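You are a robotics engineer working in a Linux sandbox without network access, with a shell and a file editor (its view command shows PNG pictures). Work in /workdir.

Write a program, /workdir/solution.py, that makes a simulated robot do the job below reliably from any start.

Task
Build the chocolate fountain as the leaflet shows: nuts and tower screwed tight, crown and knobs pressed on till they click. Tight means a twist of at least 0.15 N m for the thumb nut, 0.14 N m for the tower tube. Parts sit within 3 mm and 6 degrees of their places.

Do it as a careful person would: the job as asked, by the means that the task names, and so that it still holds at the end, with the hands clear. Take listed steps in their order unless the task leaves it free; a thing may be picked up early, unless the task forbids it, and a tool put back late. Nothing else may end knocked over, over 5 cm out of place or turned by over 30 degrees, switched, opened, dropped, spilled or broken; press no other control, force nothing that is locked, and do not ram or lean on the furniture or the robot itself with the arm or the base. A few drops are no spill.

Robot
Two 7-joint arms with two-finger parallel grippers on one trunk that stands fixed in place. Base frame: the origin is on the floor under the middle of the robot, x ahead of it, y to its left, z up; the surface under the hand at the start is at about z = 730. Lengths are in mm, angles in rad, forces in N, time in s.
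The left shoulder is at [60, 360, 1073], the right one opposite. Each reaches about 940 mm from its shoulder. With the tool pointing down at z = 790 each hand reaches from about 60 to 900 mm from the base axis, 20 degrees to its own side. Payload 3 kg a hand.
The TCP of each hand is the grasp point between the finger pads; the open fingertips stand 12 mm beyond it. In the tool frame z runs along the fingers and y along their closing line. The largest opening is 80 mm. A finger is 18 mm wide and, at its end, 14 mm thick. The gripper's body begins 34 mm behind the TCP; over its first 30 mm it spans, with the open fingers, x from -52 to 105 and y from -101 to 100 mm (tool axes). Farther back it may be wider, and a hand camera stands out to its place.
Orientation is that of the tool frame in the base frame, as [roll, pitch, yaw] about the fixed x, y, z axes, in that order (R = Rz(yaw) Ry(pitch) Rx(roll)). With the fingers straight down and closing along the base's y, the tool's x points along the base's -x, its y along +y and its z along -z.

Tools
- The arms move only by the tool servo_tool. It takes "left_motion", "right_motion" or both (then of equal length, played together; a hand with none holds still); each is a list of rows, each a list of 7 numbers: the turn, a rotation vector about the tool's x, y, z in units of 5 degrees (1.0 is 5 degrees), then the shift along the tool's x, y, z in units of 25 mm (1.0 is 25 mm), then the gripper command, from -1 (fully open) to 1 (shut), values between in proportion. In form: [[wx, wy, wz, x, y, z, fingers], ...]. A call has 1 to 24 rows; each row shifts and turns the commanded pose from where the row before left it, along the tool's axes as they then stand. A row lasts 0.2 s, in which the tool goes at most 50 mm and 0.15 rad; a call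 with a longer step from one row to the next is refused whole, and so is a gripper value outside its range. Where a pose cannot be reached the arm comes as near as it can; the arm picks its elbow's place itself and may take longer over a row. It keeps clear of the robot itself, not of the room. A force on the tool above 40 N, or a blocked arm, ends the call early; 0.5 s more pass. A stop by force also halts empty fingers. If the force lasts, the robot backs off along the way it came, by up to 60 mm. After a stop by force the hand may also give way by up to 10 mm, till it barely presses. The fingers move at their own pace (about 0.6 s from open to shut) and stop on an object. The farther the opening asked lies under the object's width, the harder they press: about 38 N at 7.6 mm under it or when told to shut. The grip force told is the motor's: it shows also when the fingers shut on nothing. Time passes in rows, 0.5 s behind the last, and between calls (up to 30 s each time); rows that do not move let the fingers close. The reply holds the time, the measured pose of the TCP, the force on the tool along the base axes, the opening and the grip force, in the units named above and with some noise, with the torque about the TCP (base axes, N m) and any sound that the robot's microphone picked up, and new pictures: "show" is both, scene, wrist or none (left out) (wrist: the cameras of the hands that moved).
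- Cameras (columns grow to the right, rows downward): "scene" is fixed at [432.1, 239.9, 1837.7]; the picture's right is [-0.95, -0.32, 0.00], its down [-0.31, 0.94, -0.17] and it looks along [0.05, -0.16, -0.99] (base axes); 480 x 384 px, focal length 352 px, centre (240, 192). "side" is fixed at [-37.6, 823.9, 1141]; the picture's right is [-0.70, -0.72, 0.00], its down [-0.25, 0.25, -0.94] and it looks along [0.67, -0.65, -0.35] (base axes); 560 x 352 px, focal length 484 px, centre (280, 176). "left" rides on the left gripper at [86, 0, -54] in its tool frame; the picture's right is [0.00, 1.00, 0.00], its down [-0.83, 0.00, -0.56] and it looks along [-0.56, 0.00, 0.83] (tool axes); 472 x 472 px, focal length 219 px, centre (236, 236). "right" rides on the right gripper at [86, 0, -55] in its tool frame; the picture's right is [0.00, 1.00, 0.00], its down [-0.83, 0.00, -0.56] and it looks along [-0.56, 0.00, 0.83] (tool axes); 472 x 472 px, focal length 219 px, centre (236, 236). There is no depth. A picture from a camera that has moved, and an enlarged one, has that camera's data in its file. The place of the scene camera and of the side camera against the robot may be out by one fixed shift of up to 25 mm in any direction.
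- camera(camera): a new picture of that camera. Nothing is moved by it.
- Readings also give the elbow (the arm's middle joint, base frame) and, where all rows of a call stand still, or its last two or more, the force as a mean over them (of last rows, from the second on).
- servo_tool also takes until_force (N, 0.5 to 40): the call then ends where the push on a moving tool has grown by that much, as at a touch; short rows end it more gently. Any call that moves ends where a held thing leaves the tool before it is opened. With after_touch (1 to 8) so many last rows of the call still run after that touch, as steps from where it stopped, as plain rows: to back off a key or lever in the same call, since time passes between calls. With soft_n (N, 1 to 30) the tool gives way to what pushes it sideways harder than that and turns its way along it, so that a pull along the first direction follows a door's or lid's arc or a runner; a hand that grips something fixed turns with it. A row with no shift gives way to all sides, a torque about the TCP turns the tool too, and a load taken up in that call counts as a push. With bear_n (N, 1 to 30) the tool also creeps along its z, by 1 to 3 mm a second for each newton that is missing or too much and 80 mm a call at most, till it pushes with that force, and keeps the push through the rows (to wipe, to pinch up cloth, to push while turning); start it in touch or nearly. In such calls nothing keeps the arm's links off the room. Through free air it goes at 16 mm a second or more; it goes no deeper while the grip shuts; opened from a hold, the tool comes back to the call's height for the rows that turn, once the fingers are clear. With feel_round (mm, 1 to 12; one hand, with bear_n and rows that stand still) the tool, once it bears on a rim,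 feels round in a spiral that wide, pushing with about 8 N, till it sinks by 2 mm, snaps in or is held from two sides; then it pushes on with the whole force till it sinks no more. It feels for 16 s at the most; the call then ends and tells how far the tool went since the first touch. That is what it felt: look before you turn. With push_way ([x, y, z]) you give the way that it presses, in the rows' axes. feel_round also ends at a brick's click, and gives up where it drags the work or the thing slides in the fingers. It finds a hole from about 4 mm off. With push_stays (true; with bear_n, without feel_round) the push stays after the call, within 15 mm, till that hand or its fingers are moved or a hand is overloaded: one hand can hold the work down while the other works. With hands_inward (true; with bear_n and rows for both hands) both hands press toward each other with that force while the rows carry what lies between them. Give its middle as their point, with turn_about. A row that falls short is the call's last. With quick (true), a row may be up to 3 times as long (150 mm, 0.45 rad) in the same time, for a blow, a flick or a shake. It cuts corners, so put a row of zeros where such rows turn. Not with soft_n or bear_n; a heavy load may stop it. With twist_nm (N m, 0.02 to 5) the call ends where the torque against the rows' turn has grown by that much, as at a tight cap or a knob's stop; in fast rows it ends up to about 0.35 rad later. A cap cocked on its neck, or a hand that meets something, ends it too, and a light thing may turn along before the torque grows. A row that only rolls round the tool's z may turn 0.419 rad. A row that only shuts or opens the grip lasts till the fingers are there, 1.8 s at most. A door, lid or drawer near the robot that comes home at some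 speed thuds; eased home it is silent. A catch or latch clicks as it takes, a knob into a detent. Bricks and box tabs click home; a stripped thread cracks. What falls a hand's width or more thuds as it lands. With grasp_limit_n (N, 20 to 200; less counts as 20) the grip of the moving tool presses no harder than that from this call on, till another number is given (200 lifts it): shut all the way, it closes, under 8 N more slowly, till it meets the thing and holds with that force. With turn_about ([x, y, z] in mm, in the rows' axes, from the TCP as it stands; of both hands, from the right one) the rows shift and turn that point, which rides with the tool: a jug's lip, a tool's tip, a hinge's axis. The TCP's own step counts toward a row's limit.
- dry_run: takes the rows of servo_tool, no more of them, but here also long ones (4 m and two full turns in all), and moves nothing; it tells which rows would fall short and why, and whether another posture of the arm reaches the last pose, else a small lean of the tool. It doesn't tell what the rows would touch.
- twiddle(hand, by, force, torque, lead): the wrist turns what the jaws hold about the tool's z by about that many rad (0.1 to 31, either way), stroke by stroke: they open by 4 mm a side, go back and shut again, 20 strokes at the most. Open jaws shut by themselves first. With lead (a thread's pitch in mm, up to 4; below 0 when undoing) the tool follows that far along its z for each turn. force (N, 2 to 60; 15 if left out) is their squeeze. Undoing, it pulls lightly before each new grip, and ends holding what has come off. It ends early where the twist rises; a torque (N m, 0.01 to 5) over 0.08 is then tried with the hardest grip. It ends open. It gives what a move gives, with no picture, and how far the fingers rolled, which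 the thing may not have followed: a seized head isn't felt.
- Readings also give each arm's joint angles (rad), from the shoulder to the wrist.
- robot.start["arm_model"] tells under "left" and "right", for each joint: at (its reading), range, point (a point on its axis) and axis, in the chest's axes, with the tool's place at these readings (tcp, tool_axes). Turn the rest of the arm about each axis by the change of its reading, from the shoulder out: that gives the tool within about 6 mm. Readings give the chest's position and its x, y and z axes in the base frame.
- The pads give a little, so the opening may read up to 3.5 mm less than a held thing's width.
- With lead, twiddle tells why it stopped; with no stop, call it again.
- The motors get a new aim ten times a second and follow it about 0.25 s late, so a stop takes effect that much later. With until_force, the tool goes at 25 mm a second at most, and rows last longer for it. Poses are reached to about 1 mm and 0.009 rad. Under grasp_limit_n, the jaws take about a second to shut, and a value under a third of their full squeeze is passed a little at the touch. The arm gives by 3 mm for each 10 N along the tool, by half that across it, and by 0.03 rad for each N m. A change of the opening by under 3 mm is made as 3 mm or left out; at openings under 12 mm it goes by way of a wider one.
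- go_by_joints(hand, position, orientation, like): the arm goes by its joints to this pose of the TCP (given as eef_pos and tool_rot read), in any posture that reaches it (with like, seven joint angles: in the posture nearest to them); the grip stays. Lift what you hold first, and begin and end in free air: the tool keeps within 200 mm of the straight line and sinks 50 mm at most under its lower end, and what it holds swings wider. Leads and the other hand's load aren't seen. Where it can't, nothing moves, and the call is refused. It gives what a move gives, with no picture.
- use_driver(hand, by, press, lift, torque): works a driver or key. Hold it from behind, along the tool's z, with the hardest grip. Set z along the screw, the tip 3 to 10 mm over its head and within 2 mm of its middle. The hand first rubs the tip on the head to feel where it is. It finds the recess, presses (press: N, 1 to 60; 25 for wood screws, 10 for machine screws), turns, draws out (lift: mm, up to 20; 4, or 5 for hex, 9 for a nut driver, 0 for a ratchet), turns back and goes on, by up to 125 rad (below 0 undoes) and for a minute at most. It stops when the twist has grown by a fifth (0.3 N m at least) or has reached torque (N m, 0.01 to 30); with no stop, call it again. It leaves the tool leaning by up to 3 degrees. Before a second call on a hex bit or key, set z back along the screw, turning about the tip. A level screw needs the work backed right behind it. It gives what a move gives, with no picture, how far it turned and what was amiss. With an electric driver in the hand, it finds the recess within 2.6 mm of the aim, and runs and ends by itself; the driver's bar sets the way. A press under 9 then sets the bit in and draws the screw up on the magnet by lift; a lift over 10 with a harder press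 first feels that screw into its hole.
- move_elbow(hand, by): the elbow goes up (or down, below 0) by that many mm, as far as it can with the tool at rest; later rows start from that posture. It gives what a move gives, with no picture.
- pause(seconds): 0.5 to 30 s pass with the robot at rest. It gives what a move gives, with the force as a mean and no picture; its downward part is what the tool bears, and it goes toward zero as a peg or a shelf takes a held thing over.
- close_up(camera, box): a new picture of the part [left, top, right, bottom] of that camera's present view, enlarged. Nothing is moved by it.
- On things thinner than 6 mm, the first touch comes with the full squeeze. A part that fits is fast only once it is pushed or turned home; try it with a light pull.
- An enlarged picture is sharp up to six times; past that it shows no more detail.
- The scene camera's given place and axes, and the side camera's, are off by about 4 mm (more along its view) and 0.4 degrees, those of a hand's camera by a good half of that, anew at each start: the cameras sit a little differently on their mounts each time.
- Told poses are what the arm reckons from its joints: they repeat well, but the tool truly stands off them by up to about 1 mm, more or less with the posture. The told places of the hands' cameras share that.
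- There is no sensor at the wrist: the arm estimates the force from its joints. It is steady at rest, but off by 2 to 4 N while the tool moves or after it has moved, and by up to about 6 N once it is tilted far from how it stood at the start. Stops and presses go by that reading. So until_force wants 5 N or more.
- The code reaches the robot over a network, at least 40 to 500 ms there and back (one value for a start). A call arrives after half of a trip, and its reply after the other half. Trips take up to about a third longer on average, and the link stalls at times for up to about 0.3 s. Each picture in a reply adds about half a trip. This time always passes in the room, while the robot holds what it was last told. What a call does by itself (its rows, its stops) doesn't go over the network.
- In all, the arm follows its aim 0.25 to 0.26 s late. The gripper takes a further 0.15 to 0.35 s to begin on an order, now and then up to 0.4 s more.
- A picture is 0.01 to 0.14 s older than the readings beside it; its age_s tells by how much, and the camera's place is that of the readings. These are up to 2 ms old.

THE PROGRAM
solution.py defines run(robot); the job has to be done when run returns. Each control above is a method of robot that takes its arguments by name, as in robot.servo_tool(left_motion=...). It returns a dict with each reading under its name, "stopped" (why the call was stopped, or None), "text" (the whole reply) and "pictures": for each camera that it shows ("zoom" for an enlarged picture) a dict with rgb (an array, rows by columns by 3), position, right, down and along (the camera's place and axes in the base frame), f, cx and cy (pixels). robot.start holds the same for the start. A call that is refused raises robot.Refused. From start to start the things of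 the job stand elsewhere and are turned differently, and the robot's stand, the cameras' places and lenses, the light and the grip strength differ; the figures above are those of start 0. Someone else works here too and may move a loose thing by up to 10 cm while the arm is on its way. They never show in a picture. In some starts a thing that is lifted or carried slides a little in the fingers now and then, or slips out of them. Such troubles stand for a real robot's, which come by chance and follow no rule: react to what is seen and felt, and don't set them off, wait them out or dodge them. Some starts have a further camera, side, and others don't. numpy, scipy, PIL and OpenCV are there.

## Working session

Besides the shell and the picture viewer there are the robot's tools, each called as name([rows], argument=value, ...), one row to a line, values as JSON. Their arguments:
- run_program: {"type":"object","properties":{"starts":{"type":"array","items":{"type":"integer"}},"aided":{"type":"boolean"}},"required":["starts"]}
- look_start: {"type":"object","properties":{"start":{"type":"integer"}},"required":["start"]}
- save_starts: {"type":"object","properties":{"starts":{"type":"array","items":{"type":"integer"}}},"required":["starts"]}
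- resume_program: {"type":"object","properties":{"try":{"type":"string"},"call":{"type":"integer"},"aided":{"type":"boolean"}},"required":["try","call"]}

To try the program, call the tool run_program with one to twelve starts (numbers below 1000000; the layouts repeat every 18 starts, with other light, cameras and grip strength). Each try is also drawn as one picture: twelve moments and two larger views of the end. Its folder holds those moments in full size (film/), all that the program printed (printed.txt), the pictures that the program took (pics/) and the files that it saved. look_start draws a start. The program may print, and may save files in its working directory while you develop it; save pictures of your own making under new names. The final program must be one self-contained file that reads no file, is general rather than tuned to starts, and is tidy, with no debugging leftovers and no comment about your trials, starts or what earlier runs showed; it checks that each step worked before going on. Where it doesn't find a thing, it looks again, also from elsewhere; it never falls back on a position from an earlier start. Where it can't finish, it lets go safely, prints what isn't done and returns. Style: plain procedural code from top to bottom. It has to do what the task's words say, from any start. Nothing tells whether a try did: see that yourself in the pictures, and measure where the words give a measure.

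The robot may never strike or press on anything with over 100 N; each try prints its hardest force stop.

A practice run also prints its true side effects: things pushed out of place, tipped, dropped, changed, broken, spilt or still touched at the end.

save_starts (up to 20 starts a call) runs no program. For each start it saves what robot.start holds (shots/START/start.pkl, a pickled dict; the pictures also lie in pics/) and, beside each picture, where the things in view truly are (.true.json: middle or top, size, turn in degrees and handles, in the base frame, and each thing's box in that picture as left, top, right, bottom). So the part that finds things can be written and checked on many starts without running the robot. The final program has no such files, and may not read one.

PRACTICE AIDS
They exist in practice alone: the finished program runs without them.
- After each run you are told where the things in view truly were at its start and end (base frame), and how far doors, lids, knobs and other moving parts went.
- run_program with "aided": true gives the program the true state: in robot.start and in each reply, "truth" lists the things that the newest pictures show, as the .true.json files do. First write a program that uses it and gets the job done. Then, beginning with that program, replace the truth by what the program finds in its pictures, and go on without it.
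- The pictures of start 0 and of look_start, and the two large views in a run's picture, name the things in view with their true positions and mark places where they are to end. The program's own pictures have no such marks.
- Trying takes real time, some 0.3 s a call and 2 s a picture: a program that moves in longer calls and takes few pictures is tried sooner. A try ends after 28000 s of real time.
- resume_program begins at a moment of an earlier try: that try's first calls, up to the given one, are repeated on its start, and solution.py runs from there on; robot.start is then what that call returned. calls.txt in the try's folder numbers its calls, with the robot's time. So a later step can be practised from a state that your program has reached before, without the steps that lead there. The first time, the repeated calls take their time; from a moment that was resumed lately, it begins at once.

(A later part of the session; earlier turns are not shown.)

```bash
cd /workdir; wc -l src/*.py; cat src/00_head.py src/10_motion.py
```

```text
  113 src/00_head.py
   81 src/10_motion.py
  201 src/20_vision.py
   88 src/30_find.py
  135 src/35_room.py
  242 src/40_survey.py
  260 src/50_handle.py
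   87 src/60_build.py
 1207 total
"""Build the chocolate fountain as its leaflet shows. Lengths are in mm, in the robot's base frame."""
import cv2
import numpy as np
from scipy.optimize import least_squares
from scipy.spatial.transform import Rotation

HANDS = ("left", "right")
UP = np.array([0.0, 0.0, 1.0])
DOWNWARD = np.diag([-1.0, 1.0, -1.0])
TABLE = 730.0
SHOULDER = {"left": np.array([60.0, 360.0, 1073.0]), "right": np.array([60.0, -360.0, 1073.0])}
WRIST_MIDDLE = {"left": -0.785, "right": 0.785}
WRIST_RANGE = 2.86

AUGER_PITCH = 18.3
STUD_CIRCLE = 44.0
PINS = np.array([[-114.0, 32.0, 0.0], [-114.0, -32.0, 0.0]])
STUDS = STUD_CIRCLE * np.array([[1.0, 0.0, 0.0], [-0.5, 0.866, 0.0], [-0.5, -0.866, 0.0]])

# Each part, standing, from its bottom: rings (radius, z) that show from above, drums (radius, low, high) that
# make up its body, a circle on which to read its colour, and the range of that colour against the table's
# (red to green, green to blue, brightness). It is gripped at a height, where it has a width. Holes lie on the
# studs' circle; a part with bores (radius, z) is known by its drums and those.
METAL, DARK = ((-0.45, -0.62, -0.4), (-0.1, -0.18, 1.3)), ((-0.45, -0.62, -1.6), (-0.1, -0.18, -0.15))
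RED, RUST = ((0.2, -0.65, -2.0), (1.5, -0.14, 1.0)), ((0.2, -0.2, -1.5), (0.9, 0.25, 0.5))
WHITE = ((-0.45, -0.62, 0.2), (-0.1, -0.18, 1.6))
PARTS = {
    "base": dict(rings=[(70, 50)], drums=[(80, 0, 50)], spot=(58, 50), colour=RED),
    "basin": dict(rings=[(88, 32), (85, 32), (68, 3), (8.1, 3)], drums=[(88, 0, 32)], spot=(55, 3), colour=METAL,
                  holes=[(3.45, 3)], grip=(25, 3)),
    "seal": dict(rings=[(13.1, 9), (8.6, 9)], drums=[(13.1, 0, 9)], spot=(10.8, 9), colour=RUST, grip=(13, 26),
                 shut=23, bores=[(8.6, 9)]),
    "foot": dict(rings=[(21.5, 23), (19.1, 23)], drums=[(53, 0, 4), (21.5, 4, 23)], spot=(20.3, 23), colour=METAL,
                 holes=[(3.15, 4), (9, 4)], grip=(20, 43)),
    "thumb nut": dict(rings=[(12.5, 29)], drums=[(7.5, 0, 17), (12.5, 17, 29)], spot=(7, 30), colour=DARK,
                      grip=(31, 25), bores=[]),
    "tube": dict(rings=[(16.2, 124.5), (15.1, 124.5)], grip=(111, 35), bores=[(14.3, 0), (15.1, 124.5)],
                 drums=[(16.2, 0, 2), (17.5, 2, 38), (21.5, 38, 42), (17.5, 42, 120), (16.2, 120, 124.5)]),
    "auger": dict(rings=[(5.4, 143)], drums=[(13.3, 0, 118), (6.6, 118, 141.5)], grip=(140, 13)),
    "large tier": dict(rings=[(21.5, 27), (17.9, 27), (60, 2)], drums=[(60, 0, 5), (45, 5, 12), (21.5, 12, 27)],
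                       spot=(42, 9), colour=METAL, grip=(29, 43)),
    "medium tier": dict(rings=[(21.5, 25), (17.9, 25), (49, 2)], drums=[(49, 0, 5), (38, 5, 12), (21.5, 12, 25)],
                        spot=(35, 9), colour=METAL, grip=(27, 43)),
    "small tier": dict(rings=[(21.5, 23), (17.9, 23), (38, 2), (33, 8.6)], drums=[(38, 0, 10), (21.5, 10, 23)],
                       spot=(27, 11), colour=METAL, grip=(25, 43)),
    "sleeve": dict(rings=[(21.5, 14), (19.1, 14)], drums=[(21.5, 0, 14)], spot=(20.3, 14), colour=DARK, grip=(15, 43),
                   bores=[(19.1, 14)]),
    "crown": dict(rings=[(26, 30), (22.9, 30), (14, 18)], drums=[(21.5, 0, 18), (26, 18, 30)], spot=(24.5, 30),
                  colour=METAL, grip=(28, 52)),
    "red knob": dict(rings=[(12.4, 17)], drums=[(12.4, 0, 17)], spot=(7, 18), colour=RED, grip=(15, 25), bores=[]),
    "white knob": dict(rings=[(12.4, 17)], drums=[(12.4, 0, 17)], spot=(7, 18), colour=WHITE, grip=(15, 25), bores=[]),
}

NOW = {}        # the robot and its latest readings
JAWS = {}       # the opening last asked of each hand
LENS = {}       # how each hand's camera is told to sit on the tool
MOUNT = {}      # how far it was measured to be off that
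HELD = {}       # what each hand holds, and where in the tool's frame
THINGS = []     # the loose parts on the table
CLUTTER = []    # everything else there, as posts (x, y, radius, top)
MISTAKEN = []   # sightings that a closer look has ruled out
FAILED = []     # grips that went wrong
FOUNTAIN = {"on": []}   # where the base stands and what is on it


class Trouble(Exception):
    """A step did not go as it should."""


def other_than(hand):
    return HANDS[1 - HANDS.index(hand)]


def turn(vector):
    return Rotation.from_rotvec(vector).as_matrix()


def spin(angle):
    return turn(UP * angle)


def turn_of(matrix):
    return Rotation.from_matrix(matrix).as_rotvec()


def heading(angle):
    return np.array([np.cos(angle), np.sin(angle), 0.0])


def bearing(vector):
    return np.arctan2(vector[1], vector[0])


def wrapped(angle, period=2 * np.pi):
    return (angle + period / 2) % period - period / 2


def apart(a, b):
    return np.hypot(a[0] - b[0], a[1] - b[1])


def lean_of(direction):
    """The shortest turn that takes the vertical to this direction."""
    pivot = np.cross(UP, direction)
    sine = np.linalg.norm(pivot)
    return pivot * np.arctan2(sine, direction[2]) / max(sine, 1e-9)


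def facing(yaw, lean=(0.0, 0.0, 0.0)):
    """Tool axes: fingers down, turned by yaw, then leaned."""
    return turn(lean) @ spin(yaw) @ DOWNWARD


# ---------------------------------------------------------------- moving

def call(control, **arguments):
    reply = getattr(NOW["robot"], control)(**arguments)
    NOW.update(reply)
    return reply


def pose(hand):
    return np.array(NOW[hand + "_eef_pos"], float), Rotation.from_euler("xyz", NOW[hand + "_tool_rot"]).as_matrix()


def wrist_roll(hand):
    """How far the last joint stands from the middle of its range, counted as a yaw."""
    return np.sign(SHOULDER[hand][1]) * NOW[hand + "_joint angles"][6] - WRIST_MIDDLE[hand]


def lean_and_yaw(hand, at, axes, roll=0.0):
    """The inverse of facing(), with the yaw counted the way that the wrist can turn: nearest to this roll."""
    lean = lean_of(-axes[:, 2])
    near = bearing(at - 207 * axes[:, 2] - SHOULDER[hand]) + WRIST_MIDDLE[hand] + roll
    return lean, near + wrapped(bearing((turn(-lean) @ axes @ DOWNWARD)[:, 0]) - near)


def rows_through(hand, poses, step=45.0, angle=0.14):
    at, axes = pose(hand)
    rows = []
    for to, to_axes in poses:
        swing = turn_of(axes.T @ to_axes)
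        count = int(np.ceil(max(np.linalg.norm(to - at) / step, np.linalg.norm(swing) / angle, 0.5)))
        for _ in range(count):
            shift = (to - at) @ axes / count
            rows.append([*np.degrees(swing / count) / 5, *shift / 25, 1 - JAWS[hand] / 40])
            axes = axes @ turn(swing / count)
        at = to
    return rows


def still(hand, count):
    return [[0.0] * 6 + [1 - JAWS[hand] / 40] for _ in range(count)]


def play(hand, rows, **options):
    for first in range(0, len(rows), 24):
        reply = call("servo_tool", **{hand + "_motion": rows[first:first + 24]}, **options)
        if reply["stopped"]:
            break
    return reply


def glide(hand, at, axes=None, step=45.0, **options):
    return play(hand, rows_through(hand, [(at, pose(hand)[1] if axes is None else axes)], step), **options)


def settle(hand, at, axes, within=0.45):
    """Go straight to a pose near by and correct what the arm misses it by."""
    for attempt in range(4):
        now, now_axes = pose(hand)
        askew = attempt < 2 and np.linalg.norm(turn_of(now_axes.T @ axes)) > 0.012
        if apart(at, now) < within + 0.1 * attempt and abs(at[2] - now[2]) < 1.0 and not askew:
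            break
        goal = now + (at - now) * (0.6 if attempt else 1), axes if askew else now_axes
        play(hand, rows_through(hand, [goal], 20.0) + still(hand, 2))


def set_jaws(hand, opening, **options):
    JAWS[hand] = float(np.clip(opening, 0, 80))
    return play(hand, still(hand, 1), **options)


def route(hand, start, goal, height, stride=1.0):
    """Poses from start to goal: up to the height, across while turning, and down."""
    (lean, yaw), (to_lean, to_yaw) = lean_and_yaw(hand, *start, wrist_roll(hand)), lean_and_yaw(hand, *goal)
    first, last = (np.append(at[:2], max(at[2], height)) for at, _ in (start, goal))
    count = int(np.ceil(max(np.linalg.norm(last - first) / 42, np.hypot(to_yaw - yaw, np.linalg.norm(to_lean - lean)) / 0.135, 1) / stride))
    poses = [(first, start[1])] if first[2] > start[0][2] + 1 else []
    for share in np.arange(1, count + 1) / count:
        poses.append((first + share * (last - first), facing(yaw + share * (to_yaw - yaw), lean + share * (to_lean - lean))))
    return poses + ([goal] if last[2] > goal[0][2] else [])
```

```bash
cd /workdir; cat src/20_vision.py src/30_find.py
```

```text
# ---------------------------------------------------------------- outlines in pictures

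def camera_from(picture, hand):
    """A picture with its camera's place, put right by what is known of the mount."""
    told = np.column_stack([picture["right"], picture["down"], picture["along"]])
    camera = {"rgb": picture["rgb"].astype(np.float32), "f": picture["f"],
              "centre": np.array([picture["cx"], picture["cy"]], float),
              "tool": (*pose(hand), NOW[hand + "_opening"]),
              "told": (np.array(picture["position"], float), Rotation.from_matrix(told).as_matrix())}
    return remounted(camera, MOUNT[hand])


def remounted(camera, mount):
    at, axes = camera["told"]
    return dict(camera, at=at + axes @ mount[:3], axes=axes @ turn(mount[3:]))


def project(camera, points):
    local = (points - camera["at"]) @ camera["axes"]
    return local[..., :2] / np.maximum(local[..., 2:], 1.0) * camera["f"] + camera["centre"]


def sample(image, pixels):
    pixels = (pixels - 0.5).astype(np.float32)
    return cv2.remap(image, pixels[..., 0], pixels[..., 1], cv2.INTER_LINEAR, borderMode=cv2.BORDER_REPLICATE)


def in_view(camera, points):
    """Which points lie in the picture and are not hidden by the camera's own fingers or palm."""
    pixels = project(camera, points)
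    seen = np.all((pixels > 2) & (pixels < np.array(camera["rgb"].shape[1::-1]) - 2), axis=-1)
    at, axes, opening = camera["tool"]
    eye = (camera["at"] - at) @ axes
    ray = (points - at) @ axes - eye
    ray = np.where(abs(ray) < 1e-6, 1e-6, ray)
    boxes = [((-24, -104, -115), (24, 104, -36))]
    for side in (-1, 1):
        for z0, z1, inner, outer in ((-12, 11, -0.5, 15.5), (-24, -12, 5, 23), (-37, -24, 5, 28)):
            ys = sorted((side * (opening / 2 + inner), side * (opening / 2 + outer)))
            boxes.append(((-11, ys[0], z0), (11, ys[1], z1)))
    for low, high in boxes:
        a, b = (np.array(low) - eye) / ray, (np.array(high) - eye) / ray
        enter, leave = np.minimum(a, b).max(-1), np.maximum(a, b).min(-1)
        seen &= ~((enter < leave) & (enter < 1) & (leave > 0))
    return seen


def edge_map(rgb):
    """Thin edges, each as the cosine and sine of twice the angle of its normal, weaker where it is faint."""
    light = cv2.GaussianBlur(np.log(rgb + 25), (0, 0), 0.7)
    down, right = cv2.Sobel(light, -1, 0, 1, scale=0.125), cv2.Sobel(light, -1, 1, 0, scale=0.125)
    cos2, sin2 = (right * right - down * down).sum(2), 2 * (right * down).sum(2)
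    power, angle = np.hypot(cos2, sin2), np.arctan2(sin2, cos2) / 2
    index = np.stack(np.meshgrid(np.arange(rgb.shape[1]), np.arange(rgb.shape[0])), -1) + 0.5
    across = np.stack([np.cos(angle), np.sin(angle)], -1)
    ridge = (power >= sample(power, index + across)) & (power >= sample(power, index - across))
    weight = 2.4 * ridge / (power + 0.025 ** 2)
    return cv2.GaussianBlur(np.stack([cos2 * weight, sin2 * weight], -1).astype(np.float32), (0, 0), 0.9)


def outline(rings, spacing=1.5, most=72):
    """Points and tangents of level circles (radius, z) or (radius, z, x, y)."""
    points, tangents = [], []
    for radius, z, *middle in rings:
        count = int(np.clip(2 * np.pi * radius / spacing, 16, most))
        angles = (np.arange(count) + 0.37) * 2 * np.pi / count
        out = np.column_stack([np.cos(angles), np.sin(angles), np.zeros(count)])
        points.append(out * radius + (*(middle or (0, 0)), z))
        tangents.append(np.cross(UP, out))
    return np.vstack(points), np.vstack(tangents)


def joined(*shapes):
    return tuple(np.vstack(arrays) for arrays in zip(*shapes))


def placed(shape, at, axes):
    return shape[0] @ axes.T + at, shape[1] @ axes.T


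def unhidden(shape, eye, drums):
    """The part of an outline that stacked cylinders (radius, low, high) do not hide from the eye."""
    points, tangents = shape
    rays = (eye - points) / np.linalg.norm(eye - points, axis=1, keepdims=True)
    probes = points[:, None] + rays[:, None] * np.arange(1.0, 80.0)[:, None]
    out, z = np.hypot(probes[..., 0], probes[..., 1]), probes[..., 2]
    hidden = np.any([(out < radius - 0.1) & (z > low) & (z < high) for radius, low, high in drums], axis=(0, 2))
    return points[~hidden], tangents[~hidden]


def turned_outline(eye, drums, bores=()):
    """What stacked cylinders show to an eye in their own frame: rims, sides and bores."""
    rims = [(radius, z) for radius, *ends in drums for z in ends]
    rims = [(radius, z) for radius, z in rims if not any(z == level and 0 < abs(radius - other) < 2 for other, level in rims)]
    shapes = [outline(rims + list(bores))]
    for radius, low, high in drums:
        heights = np.arange(low + 1, high, 1.5)[:, None] * UP
        for side in (-1, 1) if np.hypot(*eye[:2]) > radius + 0.2 * abs(eye[2] - high) else ():
            edge = radius * heading(bearing(eye) + side * np.arccos(radius / np.hypot(*eye[:2])))
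            shapes.append((edge + heights, 0 * heights + UP))
    return unhidden(joined(*shapes), eye, drums)


def likeliest(camera, posed, reach):
    """A few different sets of numbers within +-reach at which the outline that posed() gives lies on edges."""
    chance = np.random.default_rng(0)
    numbers = chance.uniform(-1, 1, (5000, len(reach))) * reach
    numbers[:1500] *= chance.uniform(0, 0.6, (1500, 1))
    points = posed(np.zeros((1, len(reach))))[0][0]
    seen = np.flatnonzero(in_view(camera, points))
    if len(seen) < 12:
        return numbers[:0]
    seen = seen[::len(seen) // 90 + 1]
    pixels = project(camera, posed(np.vstack([0 * reach, np.diag(reach)]), seen)[0])
    sway = np.maximum(np.linalg.norm(pixels[1:] - pixels[0], axis=2).mean(1), 1e-6)
    blur = 2.0
    while blur < 8 and np.prod(np.maximum(sway / blur, 1)) > 2500:
        blur *= 2
    for blur in (blur, max(blur / 2, 1.5), 1.5):
        small = cv2.resize(camera["rgb"], None, fx=1 / blur, fy=1 / blur, interpolation=cv2.INTER_AREA)
        edges = np.pad(edge_map(small), ((1, 1), (1, 1), (0, 0)))
        points, tangents = posed(numbers, seen)
        pixels = project(camera, points)
        run, rise = np.moveaxis(project(camera, points + 0.1 * tangents) - pixels, -1, 0)
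        found = sample(edges, pixels / blur + 1)
        match = (found[..., 0] * (rise * rise - run * run) - found[..., 1] * 2 * run * rise) / (run * run + rise * rise + 1e-12)
        order = np.argsort(-match.mean(1))[:300]
        pixels, best = pixels[order], []
        while len(order) and len(best) < 12:
            best.append(numbers[order[0]])
            other = np.linalg.norm(pixels - pixels[0], axis=2).mean(1) > 2 * blur
            order, pixels = order[other], pixels[other]
        jitter = np.minimum(blur / sway, 0.3) * reach * chance.uniform(0, 1.5, (100 * len(best), 1))
        numbers = np.clip(np.repeat(best, 100, axis=0) + jitter * chance.normal(size=jitter.shape), -reach, reach)
    return np.array(best[:3])


def nearest_edges(camera, points, tangents, span):
    """For each outline point the nearest clear edge within `span` pixels: its pixel, its normal, and if there is one."""
    if "light" not in camera:
        camera["light"] = cv2.GaussianBlur(np.sqrt(camera["rgb"] + 10), (0, 0), 1.0)
    pixels = project(camera, points)
    along = project(camera, points + 0.1 * tangents) - pixels
    along /= np.linalg.norm(along, axis=1, keepdims=True) + 1e-9
    normals = along[:, ::-1] * (1, -1)
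    steps = np.arange(-np.ceil(span) - 1, np.ceil(span) + 1.1, 0.5)
    line = pixels[:, None] + steps[None, :, None] * normals[:, None]
    behind, here, ahead = (sample(camera["light"], line + k * along[:, None]) for k in (-1.5, 0, 1.5))
    profile = (behind + here + ahead) / 3
    slope = np.linalg.norm(profile[:, 2:] - profile[:, :-2], axis=2)
    slant = np.linalg.norm(ahead - behind, axis=2)[:, 1:-1] / 3
    steps = steps[1:-1]
    middle = slope[:, 1:-1]
    crests = (middle >= slope[:, :-2]) & (middle > slope[:, 2:]) & (middle > 2.5 * slant[:, 1:-1])
    merit = crests * np.minimum(middle, 0.5 * slope.max(1, keepdims=True)) * np.exp(-0.7 * (steps[1:-1] / span) ** 2)
    best, row = merit.argmax(1) + 1, np.arange(len(points))
    before, top, after = slope[row, best - 1], slope[row, best], slope[row, best + 1]
    offset = steps[best] + 0.25 * (before - after) / np.minimum(before - 2 * top + after, -1e-6)
    return pixels + normals * offset[:, None], normals, (merit.max(1) > 0) & (top > 0.15)


def refine(camera, posed, numbers, spread):
    """Fit the numbers to the edges. Returns them and the share of the visible outline that then lies on an edge."""
    trials = np.vstack([0 * spread, np.diag(spread) * 1e-3])
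    for span in (5, 4, 3, 3):
        points, tangents = (array[0] for array in posed(numbers[None]))
        edges, normals, found = nearest_edges(camera, points, tangents, span)
        seen = in_view(camera, points)
        found = np.flatnonzero(found & seen)
        if len(found) < 12:
            return numbers, 0.0
        for _ in range(3):
            misses = ((project(camera, posed(numbers + trials, found)[0]) - edges[found]) * normals[found]).sum(2)
            miss, slopes = misses[0], (misses[1:] - misses[0]) * 1e3
            weights = 1 / (1 + (miss / max(0.4, 1.5 * np.median(abs(miss)))) ** 2) ** 2
            normal = (slopes * weights) @ slopes.T + 8 * np.eye(len(spread))
            numbers = numbers - spread * np.linalg.solve(normal, slopes @ (weights * miss) + 8 * numbers / spread)
    return numbers, float((abs(miss) < 1.0).sum() / max(seen.sum(), 0.5 * len(seen)))


def locate(camera, shape, at, axes, reach, frame=np.eye(3), pivot=None):
    """Find an outline whose place and turn may be off by `reach` (three shifts, three turns) along the frame's axes.

    Returns its place, its axes and the share of it that was seen there."""
    points, tangents = placed(shape, at, axes)
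    middle = points.mean(0)
    pivot = middle if pivot is None else pivot
    swell = (points - middle) / np.linalg.norm(points - middle, axis=1).mean()
    reach = np.maximum([*reach, 0.2], 1e-4)

    def posed(numbers, which=slice(None)):
        turns = turn(-numbers[:, 3:6] @ frame.T)
        moved = (points[which] - pivot + swell[which] * numbers[:, 6, None, None]) @ turns
        return moved + pivot + (numbers[:, :3] @ frame.T)[:, None], tangents[which] @ turns

    fits = [refine(camera, posed, numbers, reach / 2) for numbers in likeliest(camera, posed, reach)]
    numbers, share = max(fits, key=lambda fit: fit[1], default=(0 * reach, 0.0))
    turned = turn(frame @ numbers[3:6])
    return pivot + turned @ (at - pivot) + frame @ numbers[:3], turned @ axes, share


# ---------------------------------------------------------------- the parts' shapes, and looking at them

def radius_of(kind):
    return max(radius for radius, _, _ in PARTS[kind]["drums"])


def core_of(kind):
    """The radius within which nothing else can stand."""
    return 21.5 if kind == "foot" else radius_of(kind)


def height_of(kind):
    return PARTS[kind]["drums"][-1][2]


def at_studs(rings):
    return outline([(radius, z, x, y) for radius, z in rings for x, y, _ in STUDS])


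def helix(eye):
    """The edge of the auger's flights, as far as the eye sees it."""
    z = np.linspace(38, 118, 180)
    angle = z * 2 * np.pi / AUGER_PITCH
    edge = (np.column_stack([13.3 * np.cos(angle), 13.3 * np.sin(angle), z]),
            np.column_stack([-np.sin(angle), np.cos(angle), np.full(len(z), 0.22)]))
    return unhidden(edge, eye, [(12.3, 0, 102), (6.6, 102, 141.5)])


def shape_of(kind, eye, at, axes):
    """The outline, in its own frame, that a part at this pose shows to the eye."""
    part, eye = PARTS[kind], (eye - at) @ axes
    if kind == "auger":
        return joined(helix(eye), turned_outline(eye, [(6.6, 110, 141.5)], part["rings"]))
    if "bores" in part:
        return turned_outline(eye, part["drums"], part["bores"])
    return joined(outline(part["rings"]), at_studs(part["holes"])) if "holes" in part else outline(part["rings"])


def find_part(camera, kind, at, axes, reach, rise=0.3):
    """Find a part that rests within `reach` of this place and within `rise` of its height, turned any way."""
    shape = shape_of(kind, camera["at"], at, axes)
    if axes[2, 2] < 0.5:
        return locate(camera, shape, at, axes, (reach, reach, rise, 0, 0.03 * rise, 0.015 * reach), spin(bearing(axes[:, 2])))
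    if kind == "auger":
        fits = []
        for turned in (axes @ spin(yaw) for yaw in (0, 2.1, -2.1)):
            there, turned, _ = locate(camera, shape_of(kind, camera["at"], at, turned), at, turned, (reach, reach, 0, 0, 0, 1.1), pivot=at)
            fits.append(locate(camera, shape_of(kind, camera["at"], there, turned), there, turned, (2, 2, rise, 0.01, 0.01, 0.3), pivot=there))
        return max(fits, key=lambda fit: fit[2])
    if "holes" in PARTS[kind]:
        at, _, _ = locate(camera, outline(PARTS[kind]["rings"]), at, axes, (reach, reach, rise, 0, 0, 0))
        _, axes, _ = locate(camera, at_studs(PARTS[kind]["holes"]), at, axes, (1, 1, 0, 0, 0, 1.1), pivot=at)
        return locate(camera, shape, at, axes, (1, 1, 0.3, 0, 0, 0.05), pivot=at)
    return locate(camera, shape, at, axes, (reach, reach, rise, 0, 0, 0))


def look(hand, points, margin=4.0):
    """An enlarged picture from the hand's camera that takes in these points."""
    at, axes = pose(hand)
    lens = LENS[hand]
    eye = dict(lens, at=at + axes @ lens["at"], axes=axes @ lens["axes"])
    shifts = margin * np.array([[1, 1, 0], [1, -1, 0], [-1, 1, 0], [-1, -1, 0]])
    pixels = np.clip(project(eye, np.reshape(points, (-1, 1, 3)) + shifts).reshape(-1, 2), 0, lens["size"])
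    half = np.clip(np.ptp(pixels, axis=0).max() / 2 + 3, lens["size"].max() / 12, lens["size"].min() / 2)
    middle = np.clip((pixels.min(0) + pixels.max(0)) / 2, half, lens["size"] - half)
    reply = call("close_up", camera=hand, box=[float(edge) for edge in (*middle - half, *middle + half)])
    return camera_from(reply["pictures"]["zoom"], hand)


def solve_mount(hand, views, height):
    """Set the camera's mount so that all views of one point, of known height, agree. Returns the worst misfit."""
    spread = np.array([3.0] * 3 + [0.005] * 3 + [50, 50, 0.7])
    guess = np.array([0.0] * 6 + [*views[-1][1][:2], height])

    def misses(change):
        numbers, result = guess + change * spread, [change]
        for camera, point in views:
            seen = (point - camera["at"]) @ camera["axes"]
            moved = remounted(camera, numbers[:6])
            due = (numbers[6:] - moved["at"]) @ moved["axes"]
            result += [np.cross(due, seen) / np.linalg.norm(seen) / 0.12, [np.linalg.norm(due) - np.linalg.norm(seen)]]
        return np.concatenate(result)

    answer = least_squares(misses, np.zeros(9))
    MOUNT[hand] = answer.x[:6] * spread[:6]
    return abs(answer.fun).max()
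```

```bash
cd /workdir; cat src/35_room.py src/40_survey.py
```

```text
# ---------------------------------------------------------------- room for the hands

def on_base(points):
    """Points given in the frame of the fountain's base, in the robot's frame."""
    return FOUNTAIN["at"] + np.asarray(points, float) @ FOUNTAIN["axes"].T


def posts_at(posts, at, axes):
    """Posts (x, y, radius, top) given in a thing's own frame, in the base frame."""
    return [(*(at + axes @ (x, y, 0))[:2], radius, at[2] + top) for x, y, radius, top in posts]


def middle_of(thing):
    return thing["at"] + thing["axes"][:, 2] * height_of(thing["kind"]) / 2


def posts_of(thing, core=False):
    """Upright cylinders that cover a part, or only the room that nothing else can share with it."""
    kind = thing["kind"]
    drums = [drum for drum in PARTS[kind]["drums"] if not core or drum[0] <= core_of(kind)]
    if thing["axes"][2, 2] > 0.5:
        return posts_at([(0, 0, radius, high) for radius, _, high in drums], thing["at"], np.eye(3))
    beads = [(thing["at"] + thing["axes"][:, 2] * z, radius) for radius, low, high in drums
             for z in np.linspace(low + min(8, (high - low) / 2), high - min(8, (high - low) / 2), int(high - low) // 12 + 1)]
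    return [(x, y, radius, z + radius) for (x, y, z), radius in beads]


def fountain_posts():
    posts = [(0, 0, 80, 50), (0, 0, 3, 75)] + [(x, y, 3, 70) for x, y, _ in STUDS]
    posts += [(x, y, 24, 24) for x in (-88, -120) for y in (-38, 0, 38)] + [(x, y, 3, 35) for x, y, _ in PINS]
    for kind, (x, y, z) in FOUNTAIN["on"]:
        if kind == "basin":
            posts += [(*86.5 * heading(angle)[:2], 2.5, z + 32) for angle in np.radians(np.arange(0, 360, 6))]
        else:
            posts += [(x, y, radius, z + high) for radius, _, high in PARTS[kind]["drums"]]
    return posts_at(posts, FOUNTAIN["at"], FOUNTAIN["axes"])


def all_posts(but=None):
    return np.array([*CLUTTER, *fountain_posts(), *(post for thing in THINGS if thing is not but for post in posts_of(thing))])


def gripper_points(opening):
    """Points on the gripper's underside, in the tool's frame: the fingers first."""
    fingers = [(x, side * (opening / 2 + out), z) for side in (-1, 1) for x in (-9, 0, 9)
               for out, z in ((0, 12), (14, 12), (20, -10), (26, -27))]
    palm = [(x, y, -37) for x in (-24, 0, 24) for y in np.linspace(-102, 102, 13)]
    palm += [(x, y, z) for x in (-31, 31) for y in np.linspace(-102, 102, 7) for z in (-50, -105)]
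    box = [(x, y, z) for x in (-52, -40) for y in (-30, 0, 30) for z in (-47, -85)]
    camera = [(x, y, z) for x, z in ((45, -60), (62, -60), (78, -48), (95, -52), (110, -66), (110, -85)) for y in (-14, 0, 14)]
    return np.array(fingers + palm + box + camera, float), len(fingers)


def wrist_of(hand, at, axes):
    """The middle of the wrist, as seen from the shoulder."""
    flange = at - 207 * axes[:, 2] - SHOULDER[hand]
    across = flange - axes[:, 2] * (flange @ axes[:, 2])
    return flange - 88 * across / np.linalg.norm(across)


def in_reach(hand, at, axes, spare=0.25):
    """Whether the arm is long enough for this pose, and the wrist has so many rad to spare."""
    roll = lean_and_yaw(hand, at, axes)[1] - bearing(at - 207 * axes[:, 2] - SHOULDER[hand]) - WRIST_MIDDLE[hand]
    return 235 < np.linalg.norm(wrist_of(hand, at, axes)) < 712 and abs(roll) < WRIST_RANGE - spare


def clearance(hand, at, axes, opening, posts, load=None):
    """The least gap between the posts and the gripper, its forearm and the points of its load."""
    own, fingers = gripper_points(opening)
    points = own @ axes.T + at
    gap = points[fingers:, 2].min() - TABLE
    wrist = wrist_of(hand, at, axes)
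    length = np.linalg.norm(wrist)
    upward = UP - wrist * wrist[2] / length ** 2
    elbow = 0.45 * wrist + 0.7 * upward / np.linalg.norm(upward) * np.sqrt(max(360 ** 2 - length ** 2 / 4, 0))
    arm = [at - 130 * axes[:, 2], at - 200 * axes[:, 2], *np.linspace(wrist, elbow, 6) + SHOULDER[hand]]
    load = np.zeros((0, 3)) if load is None else load @ axes.T + at
    radii = np.concatenate([np.zeros(len(points) + len(load)), [50, 60, 80, 80, 70, 65, 65, 65]])[:, None]
    points = np.vstack([points, load, arm])
    posts = posts[posts[:, 3] > (points[:, 2:] - radii).min() - 40]
    sideways = np.hypot(points[:, :1] - posts[:, 0], points[:, 1:2] - posts[:, 1]) - posts[:, 2]
    above = points[:, 2:] - posts[:, 3]
    gaps = np.where((sideways > 0) & (above > 0), np.hypot(sideways, above), np.maximum(sideways, above)) - radii
    return min(gap, gaps.min(initial=40.0))


def load_of(hand):
    if hand not in HELD:
        return None
    held = HELD[hand]
    rims = outline([(radius, z) for radius, *ends in PARTS[held["kind"]]["drums"] for z in ends], 12.0, 24)
    return placed(rims, held["at"], held["axes"])[0]


def travel(hand, at, axes):
    """Go up, across at the lowest height that is clear, and down to a pose."""
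    start, posts, load = pose(hand), all_posts(), load_of(hand)
    opening = max(JAWS[hand], NOW[hand + "_opening"])
    for height in np.arange(min(start[0][2], at[2]), TABLE + 420, 10):
        ends = [(np.append(there[:2], max(there[2], height)), turned) for there, turned in (start, (at, axes))]
        if all(clearance(hand, *each, opening, posts, load) > 14 for each in [*ends, *route(hand, *ends, height, 0.3)]):
            break
    rows = rows_through(hand, route(hand, start, (at, axes), height))
    if play(hand, rows + still(hand, 2))["stopped"] or np.linalg.norm(pose(hand)[0] - at) > 12:
        raise Trouble(f"the {hand} hand did not get where it was sent")


def park(hand):
    at = np.array([380.0, 520.0 * np.sign(SHOULDER[hand][1]), TABLE + 330])
    if np.linalg.norm(pose(hand)[0] - at) > 30:
        travel(hand, at, facing(0))


def make_way_for(hand):
    park(other_than(hand))


def arm_follows(hand, poses):
    """Whether the arm, by a dry run, gets to the first of these poses and on through the others."""
    way = route(hand, pose(hand), poses[0], max(poses[0][0][2], TABLE + 150))
    rows = rows_through(hand, way[len(way) // 12::len(way) // 12 + 1] + poses, 1000.0, 1.5)
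    return "fall short" not in call("dry_run", **{hand + "_motion": rows})["text"]


def sight_pose(hand, point, axes, up):
    """The lowest clear place, with the tool turned so, from which the camera looks down on a point."""
    lens, posts, load = axes @ LENS[hand]["at"] * (1, 1, 0), all_posts(), load_of(hand)
    for rise in up + np.arange(0, 200, 20):
        for share in (0.8, 0.5, 0.2, 0.0):
            at = point - share * lens + rise * UP
            if in_reach(hand, at, axes, 0.1) and clearance(hand, at, axes, JAWS[hand], posts, load) > 9:
                return at, axes
    raise Trouble("there is no room to take a close look")


# ---------------------------------------------------------------- surveying the table

def raised_points(cameras):
    """Points of whatever stands above the table, from three pictures taken a little apart."""
    greys = []
    for camera in cameras:
        light = np.log(camera["rgb"] + 20)
        greys.append(cv2.GaussianBlur(light, (0, 0), 0.8) - cv2.GaussianBlur(light, (0, 0), 5))
    first = cameras[0]
    rows, columns = first["rgb"].shape[:2]
    pixels = np.stack(np.meshgrid(np.arange(columns), np.arange(int(0.8 * rows))), -1) + 0.5
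    rays = (np.dstack([(pixels - first["centre"]) / first["f"], np.ones(pixels.shape[:2])]) @ first["axes"].T)
    rays = (rays / np.maximum(-rays[..., 2:], 0.05)).astype(np.float32)
    depths = (first["at"][2] - TABLE) / np.arange(0.38, 2.6, 0.025)
    own = sample(greys[0], pixels)
    costs = np.zeros((len(depths), *pixels.shape[:2]), np.float32)
    for cost, depth in zip(costs, depths):
        for camera, grey in zip(cameras[1:], greys[1:]):
            cost += cv2.blur(abs(sample(grey, project(camera, first["at"] + rays * depth)) - own).sum(2), (7, 7))
    best = costs.argmin(0)
    points = first["at"] + rays * depths[best][..., None]
    rival = np.where(abs(np.arange(len(depths))[:, None, None] - best) > 3, costs, np.inf).min(0)
    sure = (costs.min(0) + 0.02 < 0.6 * rival) & (abs(cv2.medianBlur(best.astype(np.uint8), 5) - best) < 2)
    for camera in cameras:
        sure &= in_view(camera, points)
    sure = cv2.morphologyEx(sure.astype(np.uint8), cv2.MORPH_OPEN, np.ones((3, 3))) > 0
    return points[sure & (points[..., 2] > TABLE + 18)]


def tints(rgb):
    """Red against green, green against blue, and brightness, as logarithms."""
    red, green, blue = np.moveaxis(np.log(rgb + 8), -1, 0)
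    return np.stack([red - green, green - blue, green], -1)


def tints_at(camera, points):
    return tints(sample(camera["rgb"], project(camera, points)[None])[0])


def overhead(camera):
    """The picture redrawn on a level just over the table, a pixel to a millimetre: rows along x, columns along y."""
    xs, ys = np.arange(220.0, 1060.0), np.round(camera["at"][1]) + np.arange(-390.0, 390.0)
    grid = np.stack(np.broadcast_arrays(xs[:, None], ys[None, :], TABLE + 15), -1)
    rgb = sample(cv2.GaussianBlur(camera["rgb"], (0, 0), 0.5), project(camera, grid))
    seen = in_view(camera, grid)
    tint = tints(rgb)
    wood = np.median(tint[180:560, 240:540][seen[180:560, 240:540]], axis=0)
    return {"grid": grid, "edges": edge_map(rgb) * seen[..., None], "tint": tint, "seen": seen, "wood": wood}


def ring_scores(camera, view, rings):
    """For each place in the overhead view, how well a part with these rings would lie on edges there."""
    eye, grid = camera["at"], view["grid"]
    total, count = np.zeros(grid.shape[:2], np.float32), 0
    for radius, z in rings:
        scale = (eye[2] - grid[0, 0, 2]) / (eye[2] - TABLE - z)
        size = int(radius * scale) + 2
        across, along = np.meshgrid(*2 * [np.arange(-size, size + 1.0)])
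        band = np.maximum(1 - abs(np.hypot(across, along) - radius * scale), 0)
        double = 2 * np.arctan2(along, across)
        score = sum(cv2.filter2D(view["edges"][..., k], -1, band * wave(double) / band.sum())
                    for k, wave in enumerate((np.cos, np.sin)))
        total += sample(score, (eye + (grid - eye) * scale - grid[0, 0])[..., 1::-1] + 0.5)
        count += 1
    return total / count


def peaks(score, gap, least, most):
    found = np.argwhere((score == cv2.dilate(score, np.ones((gap, gap)))) & (score > least))
    return [tuple(index) for index in found[np.argsort(-score[tuple(found.T)])][:most]]


def colour_amiss(camera, kind, at, wood):
    """How far the colour at this place is from that of the part; much, if no bare table is round it."""
    part = PARTS[kind]
    around = tints_at(camera, outline([(core_of(kind) + 12, 0)])[0] + at)
    bare = (abs(around[:, 0] - wood[0]) < 0.17) & (around[:, 1] > wood[1] - 0.28)
    if bare.mean() < 0.3:
        return 1.0
    table = np.append(wood[:2], np.median(around[bare, 2]))
    colour = np.median(tints_at(camera, outline([part["spot"]])[0] + at), axis=0) - table
    return abs(colour - np.clip(colour, *part["colour"])) @ (2.0, 2.0, 0.7)


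def standing_parts(camera, view, kinds):
    """Where low parts of these kinds seem to stand: by their rings, their colour and their whole outline."""
    found = []
    for kind in kinds:
        score = ring_scores(camera, view, PARTS[kind]["rings"])
        places = [(index, np.append(view["grid"][index][:2], TABLE)) for index in peaks(score, 21, 0.4, 30)]
        ranked = sorted(((score[index] - colour_amiss(camera, kind, at, view["wood"]), at) for index, at in places),
                        key=lambda entry: -entry[0])
        for merit, at in ranked[:5 if kind in ("thumb nut", "sleeve") else 2]:
            if merit > 0.4:
                at, axes, share = find_part(camera, kind, at, np.eye(3), 2.0, 2.0)
                found.append({"kind": kind, "at": at * (1, 1, 0) + TABLE * UP, "axes": axes, "score": (merit + share) / 2})
    return found


def lying_tubes(camera, view, known, raised):
    """Where a tube seems to lie: a grey bar of the right height that its outline fits."""
    grid = view["grid"][::3, ::3]
    grey = np.clip((view["wood"] - view["tint"])[..., :2].sum(2) / 0.5, 0, 1) * view["seen"]
    grey = cv2.blur(grey.astype(np.float32), (3, 3))[::3, ::3].copy()
    for thing in known:
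        grey[np.linalg.norm(grid - thing["at"] - 15 * UP, axis=2) < core_of(thing["kind"]) + 3] = 0
    across, along = np.meshgrid(*2 * [np.arange(-84.0, 85.0, 3.0)])
    angles, scores = np.radians(np.arange(0, 180, 6)), []
    for angle in angles:
        u, v = along * np.cos(angle) + across * np.sin(angle), across * np.cos(angle) - along * np.sin(angle)
        bar, left, right, ends = (cv2.filter2D(grey, -1, mask / mask.sum()) for mask in (
            (abs(u) < 60) & (abs(v) < 10), (abs(u) < 60) & (abs(v - 25) < 5), (abs(u) < 60) & (abs(v + 25) < 5),
            (abs(abs(u) - 76) < 8) & (abs(v) < 10)))
        scores.append(bar - 0.5 * np.minimum(left, right) - 0.2 * (left + right) - 0.4 * ends)
    found, best = [], np.max(scores, 0)
    for index in peaks(best, 13, 0.2, 5):
        angle = angles[np.argmax([score[index] for score in scores])]
        for way in (heading(angle), -heading(angle)):
            axes = turn(lean_of(way * np.cos(0.05) - UP * np.sin(0.05)))
            at = np.append(grid[index][:2], TABLE + 20) - 62 * axes[:, 2]
            at, axes, share = find_part(camera, "tube", at, axes, 13.0, 1.0)
            local = (raised - at) @ axes
            support = ((np.hypot(local[:, 0], local[:, 1]) < 24) & (abs(local[:, 2] - 62) < 62)).sum()
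            score = 0.7 * share + 0.3 * best[index] + 0.2 * min(support / 300, 1)
            found.append({"kind": "tube", "at": at, "axes": axes, "score": score})
    return found


def tall_parts(camera, raised, kinds):
    """Where the auger or the tube seems to stand: something tall and thin that its outline fits."""
    tall = raised[(raised[:, 2] > TABLE + 60) & (raised[:, 2] < TABLE + 165)]
    tall = tall[np.linalg.norm((tall - camera["at"])[:, :2], axis=1) < 480]
    _, first, counts = np.unique(tall[:, :2] // 12, axis=0, return_index=True, return_counts=True)
    spots = []
    for middle in tall[first[counts > 4]]:
        distance = np.linalg.norm((tall - middle)[:, :2], axis=1)
        near = tall[distance < 32]
        if (distance < 65).sum() < 1.4 * len(near) and all(apart(middle, spot) > 35 for _, spot in spots):
            spots.append((np.percentile(near[:, 2], 90), np.median(near, axis=0)))
    found = []
    for _, spot in sorted(spots, key=lambda entry: -entry[0])[:4]:
        for kind, rise in (("auger", 12), ("tube", 0)):
            if kind in kinds:
                at, axes, share = find_part(camera, kind, np.append(spot[:2], TABLE + rise), np.eye(3), 14.0)
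                found.append({"kind": kind, "at": at, "axes": axes, "score": share})
    return found


def stand_posts(camera, auger):
    """Posts for the auger's stand: its cup, its board and the peg on that."""
    corners = np.array([(-30, -30, 0), (108, -30, 0), (108, 30, 0), (-30, 30, 0)], float)
    edges = [(np.linspace(a, b, 20), np.tile((b - a) / np.linalg.norm(b - a), (20, 1)))
             for a, b in zip(corners, np.roll(corners, 1, axis=0))]
    at, axes, share = locate(camera, joined(*edges, outline([(11, 21.5, 76, 0)])), auger["at"], np.eye(3),
                             (3, 3, 0, 0, 0, np.pi), pivot=auger["at"])
    posts = [(x, y, 11, 0) for x in np.linspace(-20, 98, 8) for y in (-20, 0, 20)] + [(76, 0, 13, 22)]
    return posts_at([(0, 0, 18.5, 33)] + posts * (share > 0.3), at, axes)


def wide_views(shift):
    """Both cameras look over the table from three places, and then closely. Returns their four pictures each."""
    views = {hand: [] for hand in HANDS}
    for x, out, lean in ((400, 0, -0.25), (490, 0, -0.25), (400, 90, -0.25), (450, 0, 0.15)):
        rows = {}
        for hand, side in zip(HANDS, (1, -1)):
            axes = facing(0, (0, lean, 0))
            at = np.array([x, 30 + side * (250 + out), TABLE + 500]) + shift - axes @ LENS[hand]["at"]
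            rows[hand] = rows_through(hand, route(hand, pose(hand), (at, axes), TABLE + 330))
        count = max(len(each) for each in rows.values())
        rows = {hand: each + still(hand, count - len(each)) for hand, each in rows.items()}
        for first in range(0, count, 24):
            reply = call("servo_tool", show="wrist" if lean < 0 and first + 24 >= count else "none",
                         **{hand + "_motion": each[first:first + 24] for hand, each in rows.items()})
        for hand in HANDS:
            if lean < 0:
                views[hand].append(camera_from(reply["pictures"][hand], hand))
                continue
            side = 0.36 * LENS[hand]["size"][0]
            tiles = [[call("close_up", camera=hand, box=[x, y, x + side, y + side])["pictures"]["zoom"]
                      for x in LENS[hand]["centre"][0] - np.array([side, 0])] for y in (0.0, side)]
            whole = np.vstack([np.hstack([tile["rgb"] for tile in row]) for row in tiles])
            views[hand].append(camera_from(dict(tiles[0][0], rgb=whole), hand))
    return views


def base_yaw(camera, at):
    """Which way the base is turned: its dark panel lies on its -x side."""
    patch = np.array([(x, y, 24.0) for x in range(-135, -85, 10) for y in range(-55, 56, 10)])
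    yaws = np.radians(np.arange(0, 360, 2))
    reds = [np.minimum(tints_at(camera, patch @ spin(yaw).T + at) @ (2, 2, 1), 6.0).mean() for yaw in yaws]
    return yaws[np.argmin(reds)]


def take_stock(views, wanted):
    """Fill THINGS and CLUTTER from the wide views."""
    raised = np.vstack([raised_points(views[hand][:3]) for hand in HANDS])
    cameras = [(views[hand][3], overhead(views[hand][3])) for hand in HANDS]
    THINGS.clear()

    def admit(sightings, least):
        for thing in sorted(sightings, key=lambda thing: -thing["score"]):
            ruled_out = any(kind == thing["kind"] and apart(at, thing["at"]) < 12 for kind, at in MISTAKEN)
            missing = wanted.count(thing["kind"]) > sum(other["kind"] == thing["kind"] for other in THINGS)
            middle = middle_of(thing)
            room = all(apart(middle, post) > post[2] + core_of(thing["kind"]) - 14
                       for post in [*fountain_posts(), *(post for other in THINGS for post in posts_of(other, True))])
            if thing["score"] > least and missing and room and not ruled_out:
                THINGS.append(thing)

    bases = [(thing, camera) for camera, view in cameras for thing in standing_parts(camera, view, ["base"])]
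    if bases and not FOUNTAIN["on"]:
        base, camera = max(bases, key=lambda entry: entry[0]["score"])
        FOUNTAIN.update(at=base["at"], axes=spin(base_yaw(camera, base["at"])))
        reds = [np.percentile(tints_at(camera, on_base(outline([(radius, 24) for radius in range(12, 21)])[0] + pin))[:, 0], 90)
                for pin in PINS]
        FOUNTAIN["pins"] = {"red knob": PINS[np.argmax(reds)], "white knob": PINS[np.argmin(reds)]}
    if "at" not in FOUNTAIN:
        raise Trouble("the base was not found")
    tall = [thing for camera, _ in cameras for thing in tall_parts(camera, raised, wanted)]
    admit([thing for thing in tall if thing["kind"] == "auger"], 0.25)
    admit([thing for camera, view in cameras
           for thing in standing_parts(camera, view, set(wanted) - {"tube", "auger"})], 0.45)
    if "tube" in wanted:
        admit(tall + [thing for camera, view in cameras for thing in lying_tubes(camera, view, THINGS, raised)], 0.35)

    known = np.array([*fountain_posts(), *(post for thing in THINGS for post in posts_of(thing))])
    gaps = np.hypot(raised[:, :1] - known[:, 0], raised[:, 1:2] - known[:, 1]) - known[:, 2]
    raised = raised[gaps.min(1) > 16]
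    cells, cell, counts = np.unique(raised[:, :2] // 12, axis=0, return_inverse=True, return_counts=True)
    CLUTTER[:] = [(*(cells[k] + 0.5) * 12, 4.0, np.percentile(raised[cell.ravel() == k, 2], 75))
                  for k in np.flatnonzero(counts > 3)]
    for auger in (thing for thing in THINGS if thing["kind"] == "auger"):
        FOUNTAIN["stand"] = stand_posts(min(cameras, key=lambda entry: apart(entry[0]["at"], auger["at"]))[0], auger)
    CLUTTER.extend(FOUNTAIN.get("stand", []))


def survey(wanted, shift):
    take_stock(wide_views(shift), wanted)
    for hand in HANDS:
        park(hand)
```

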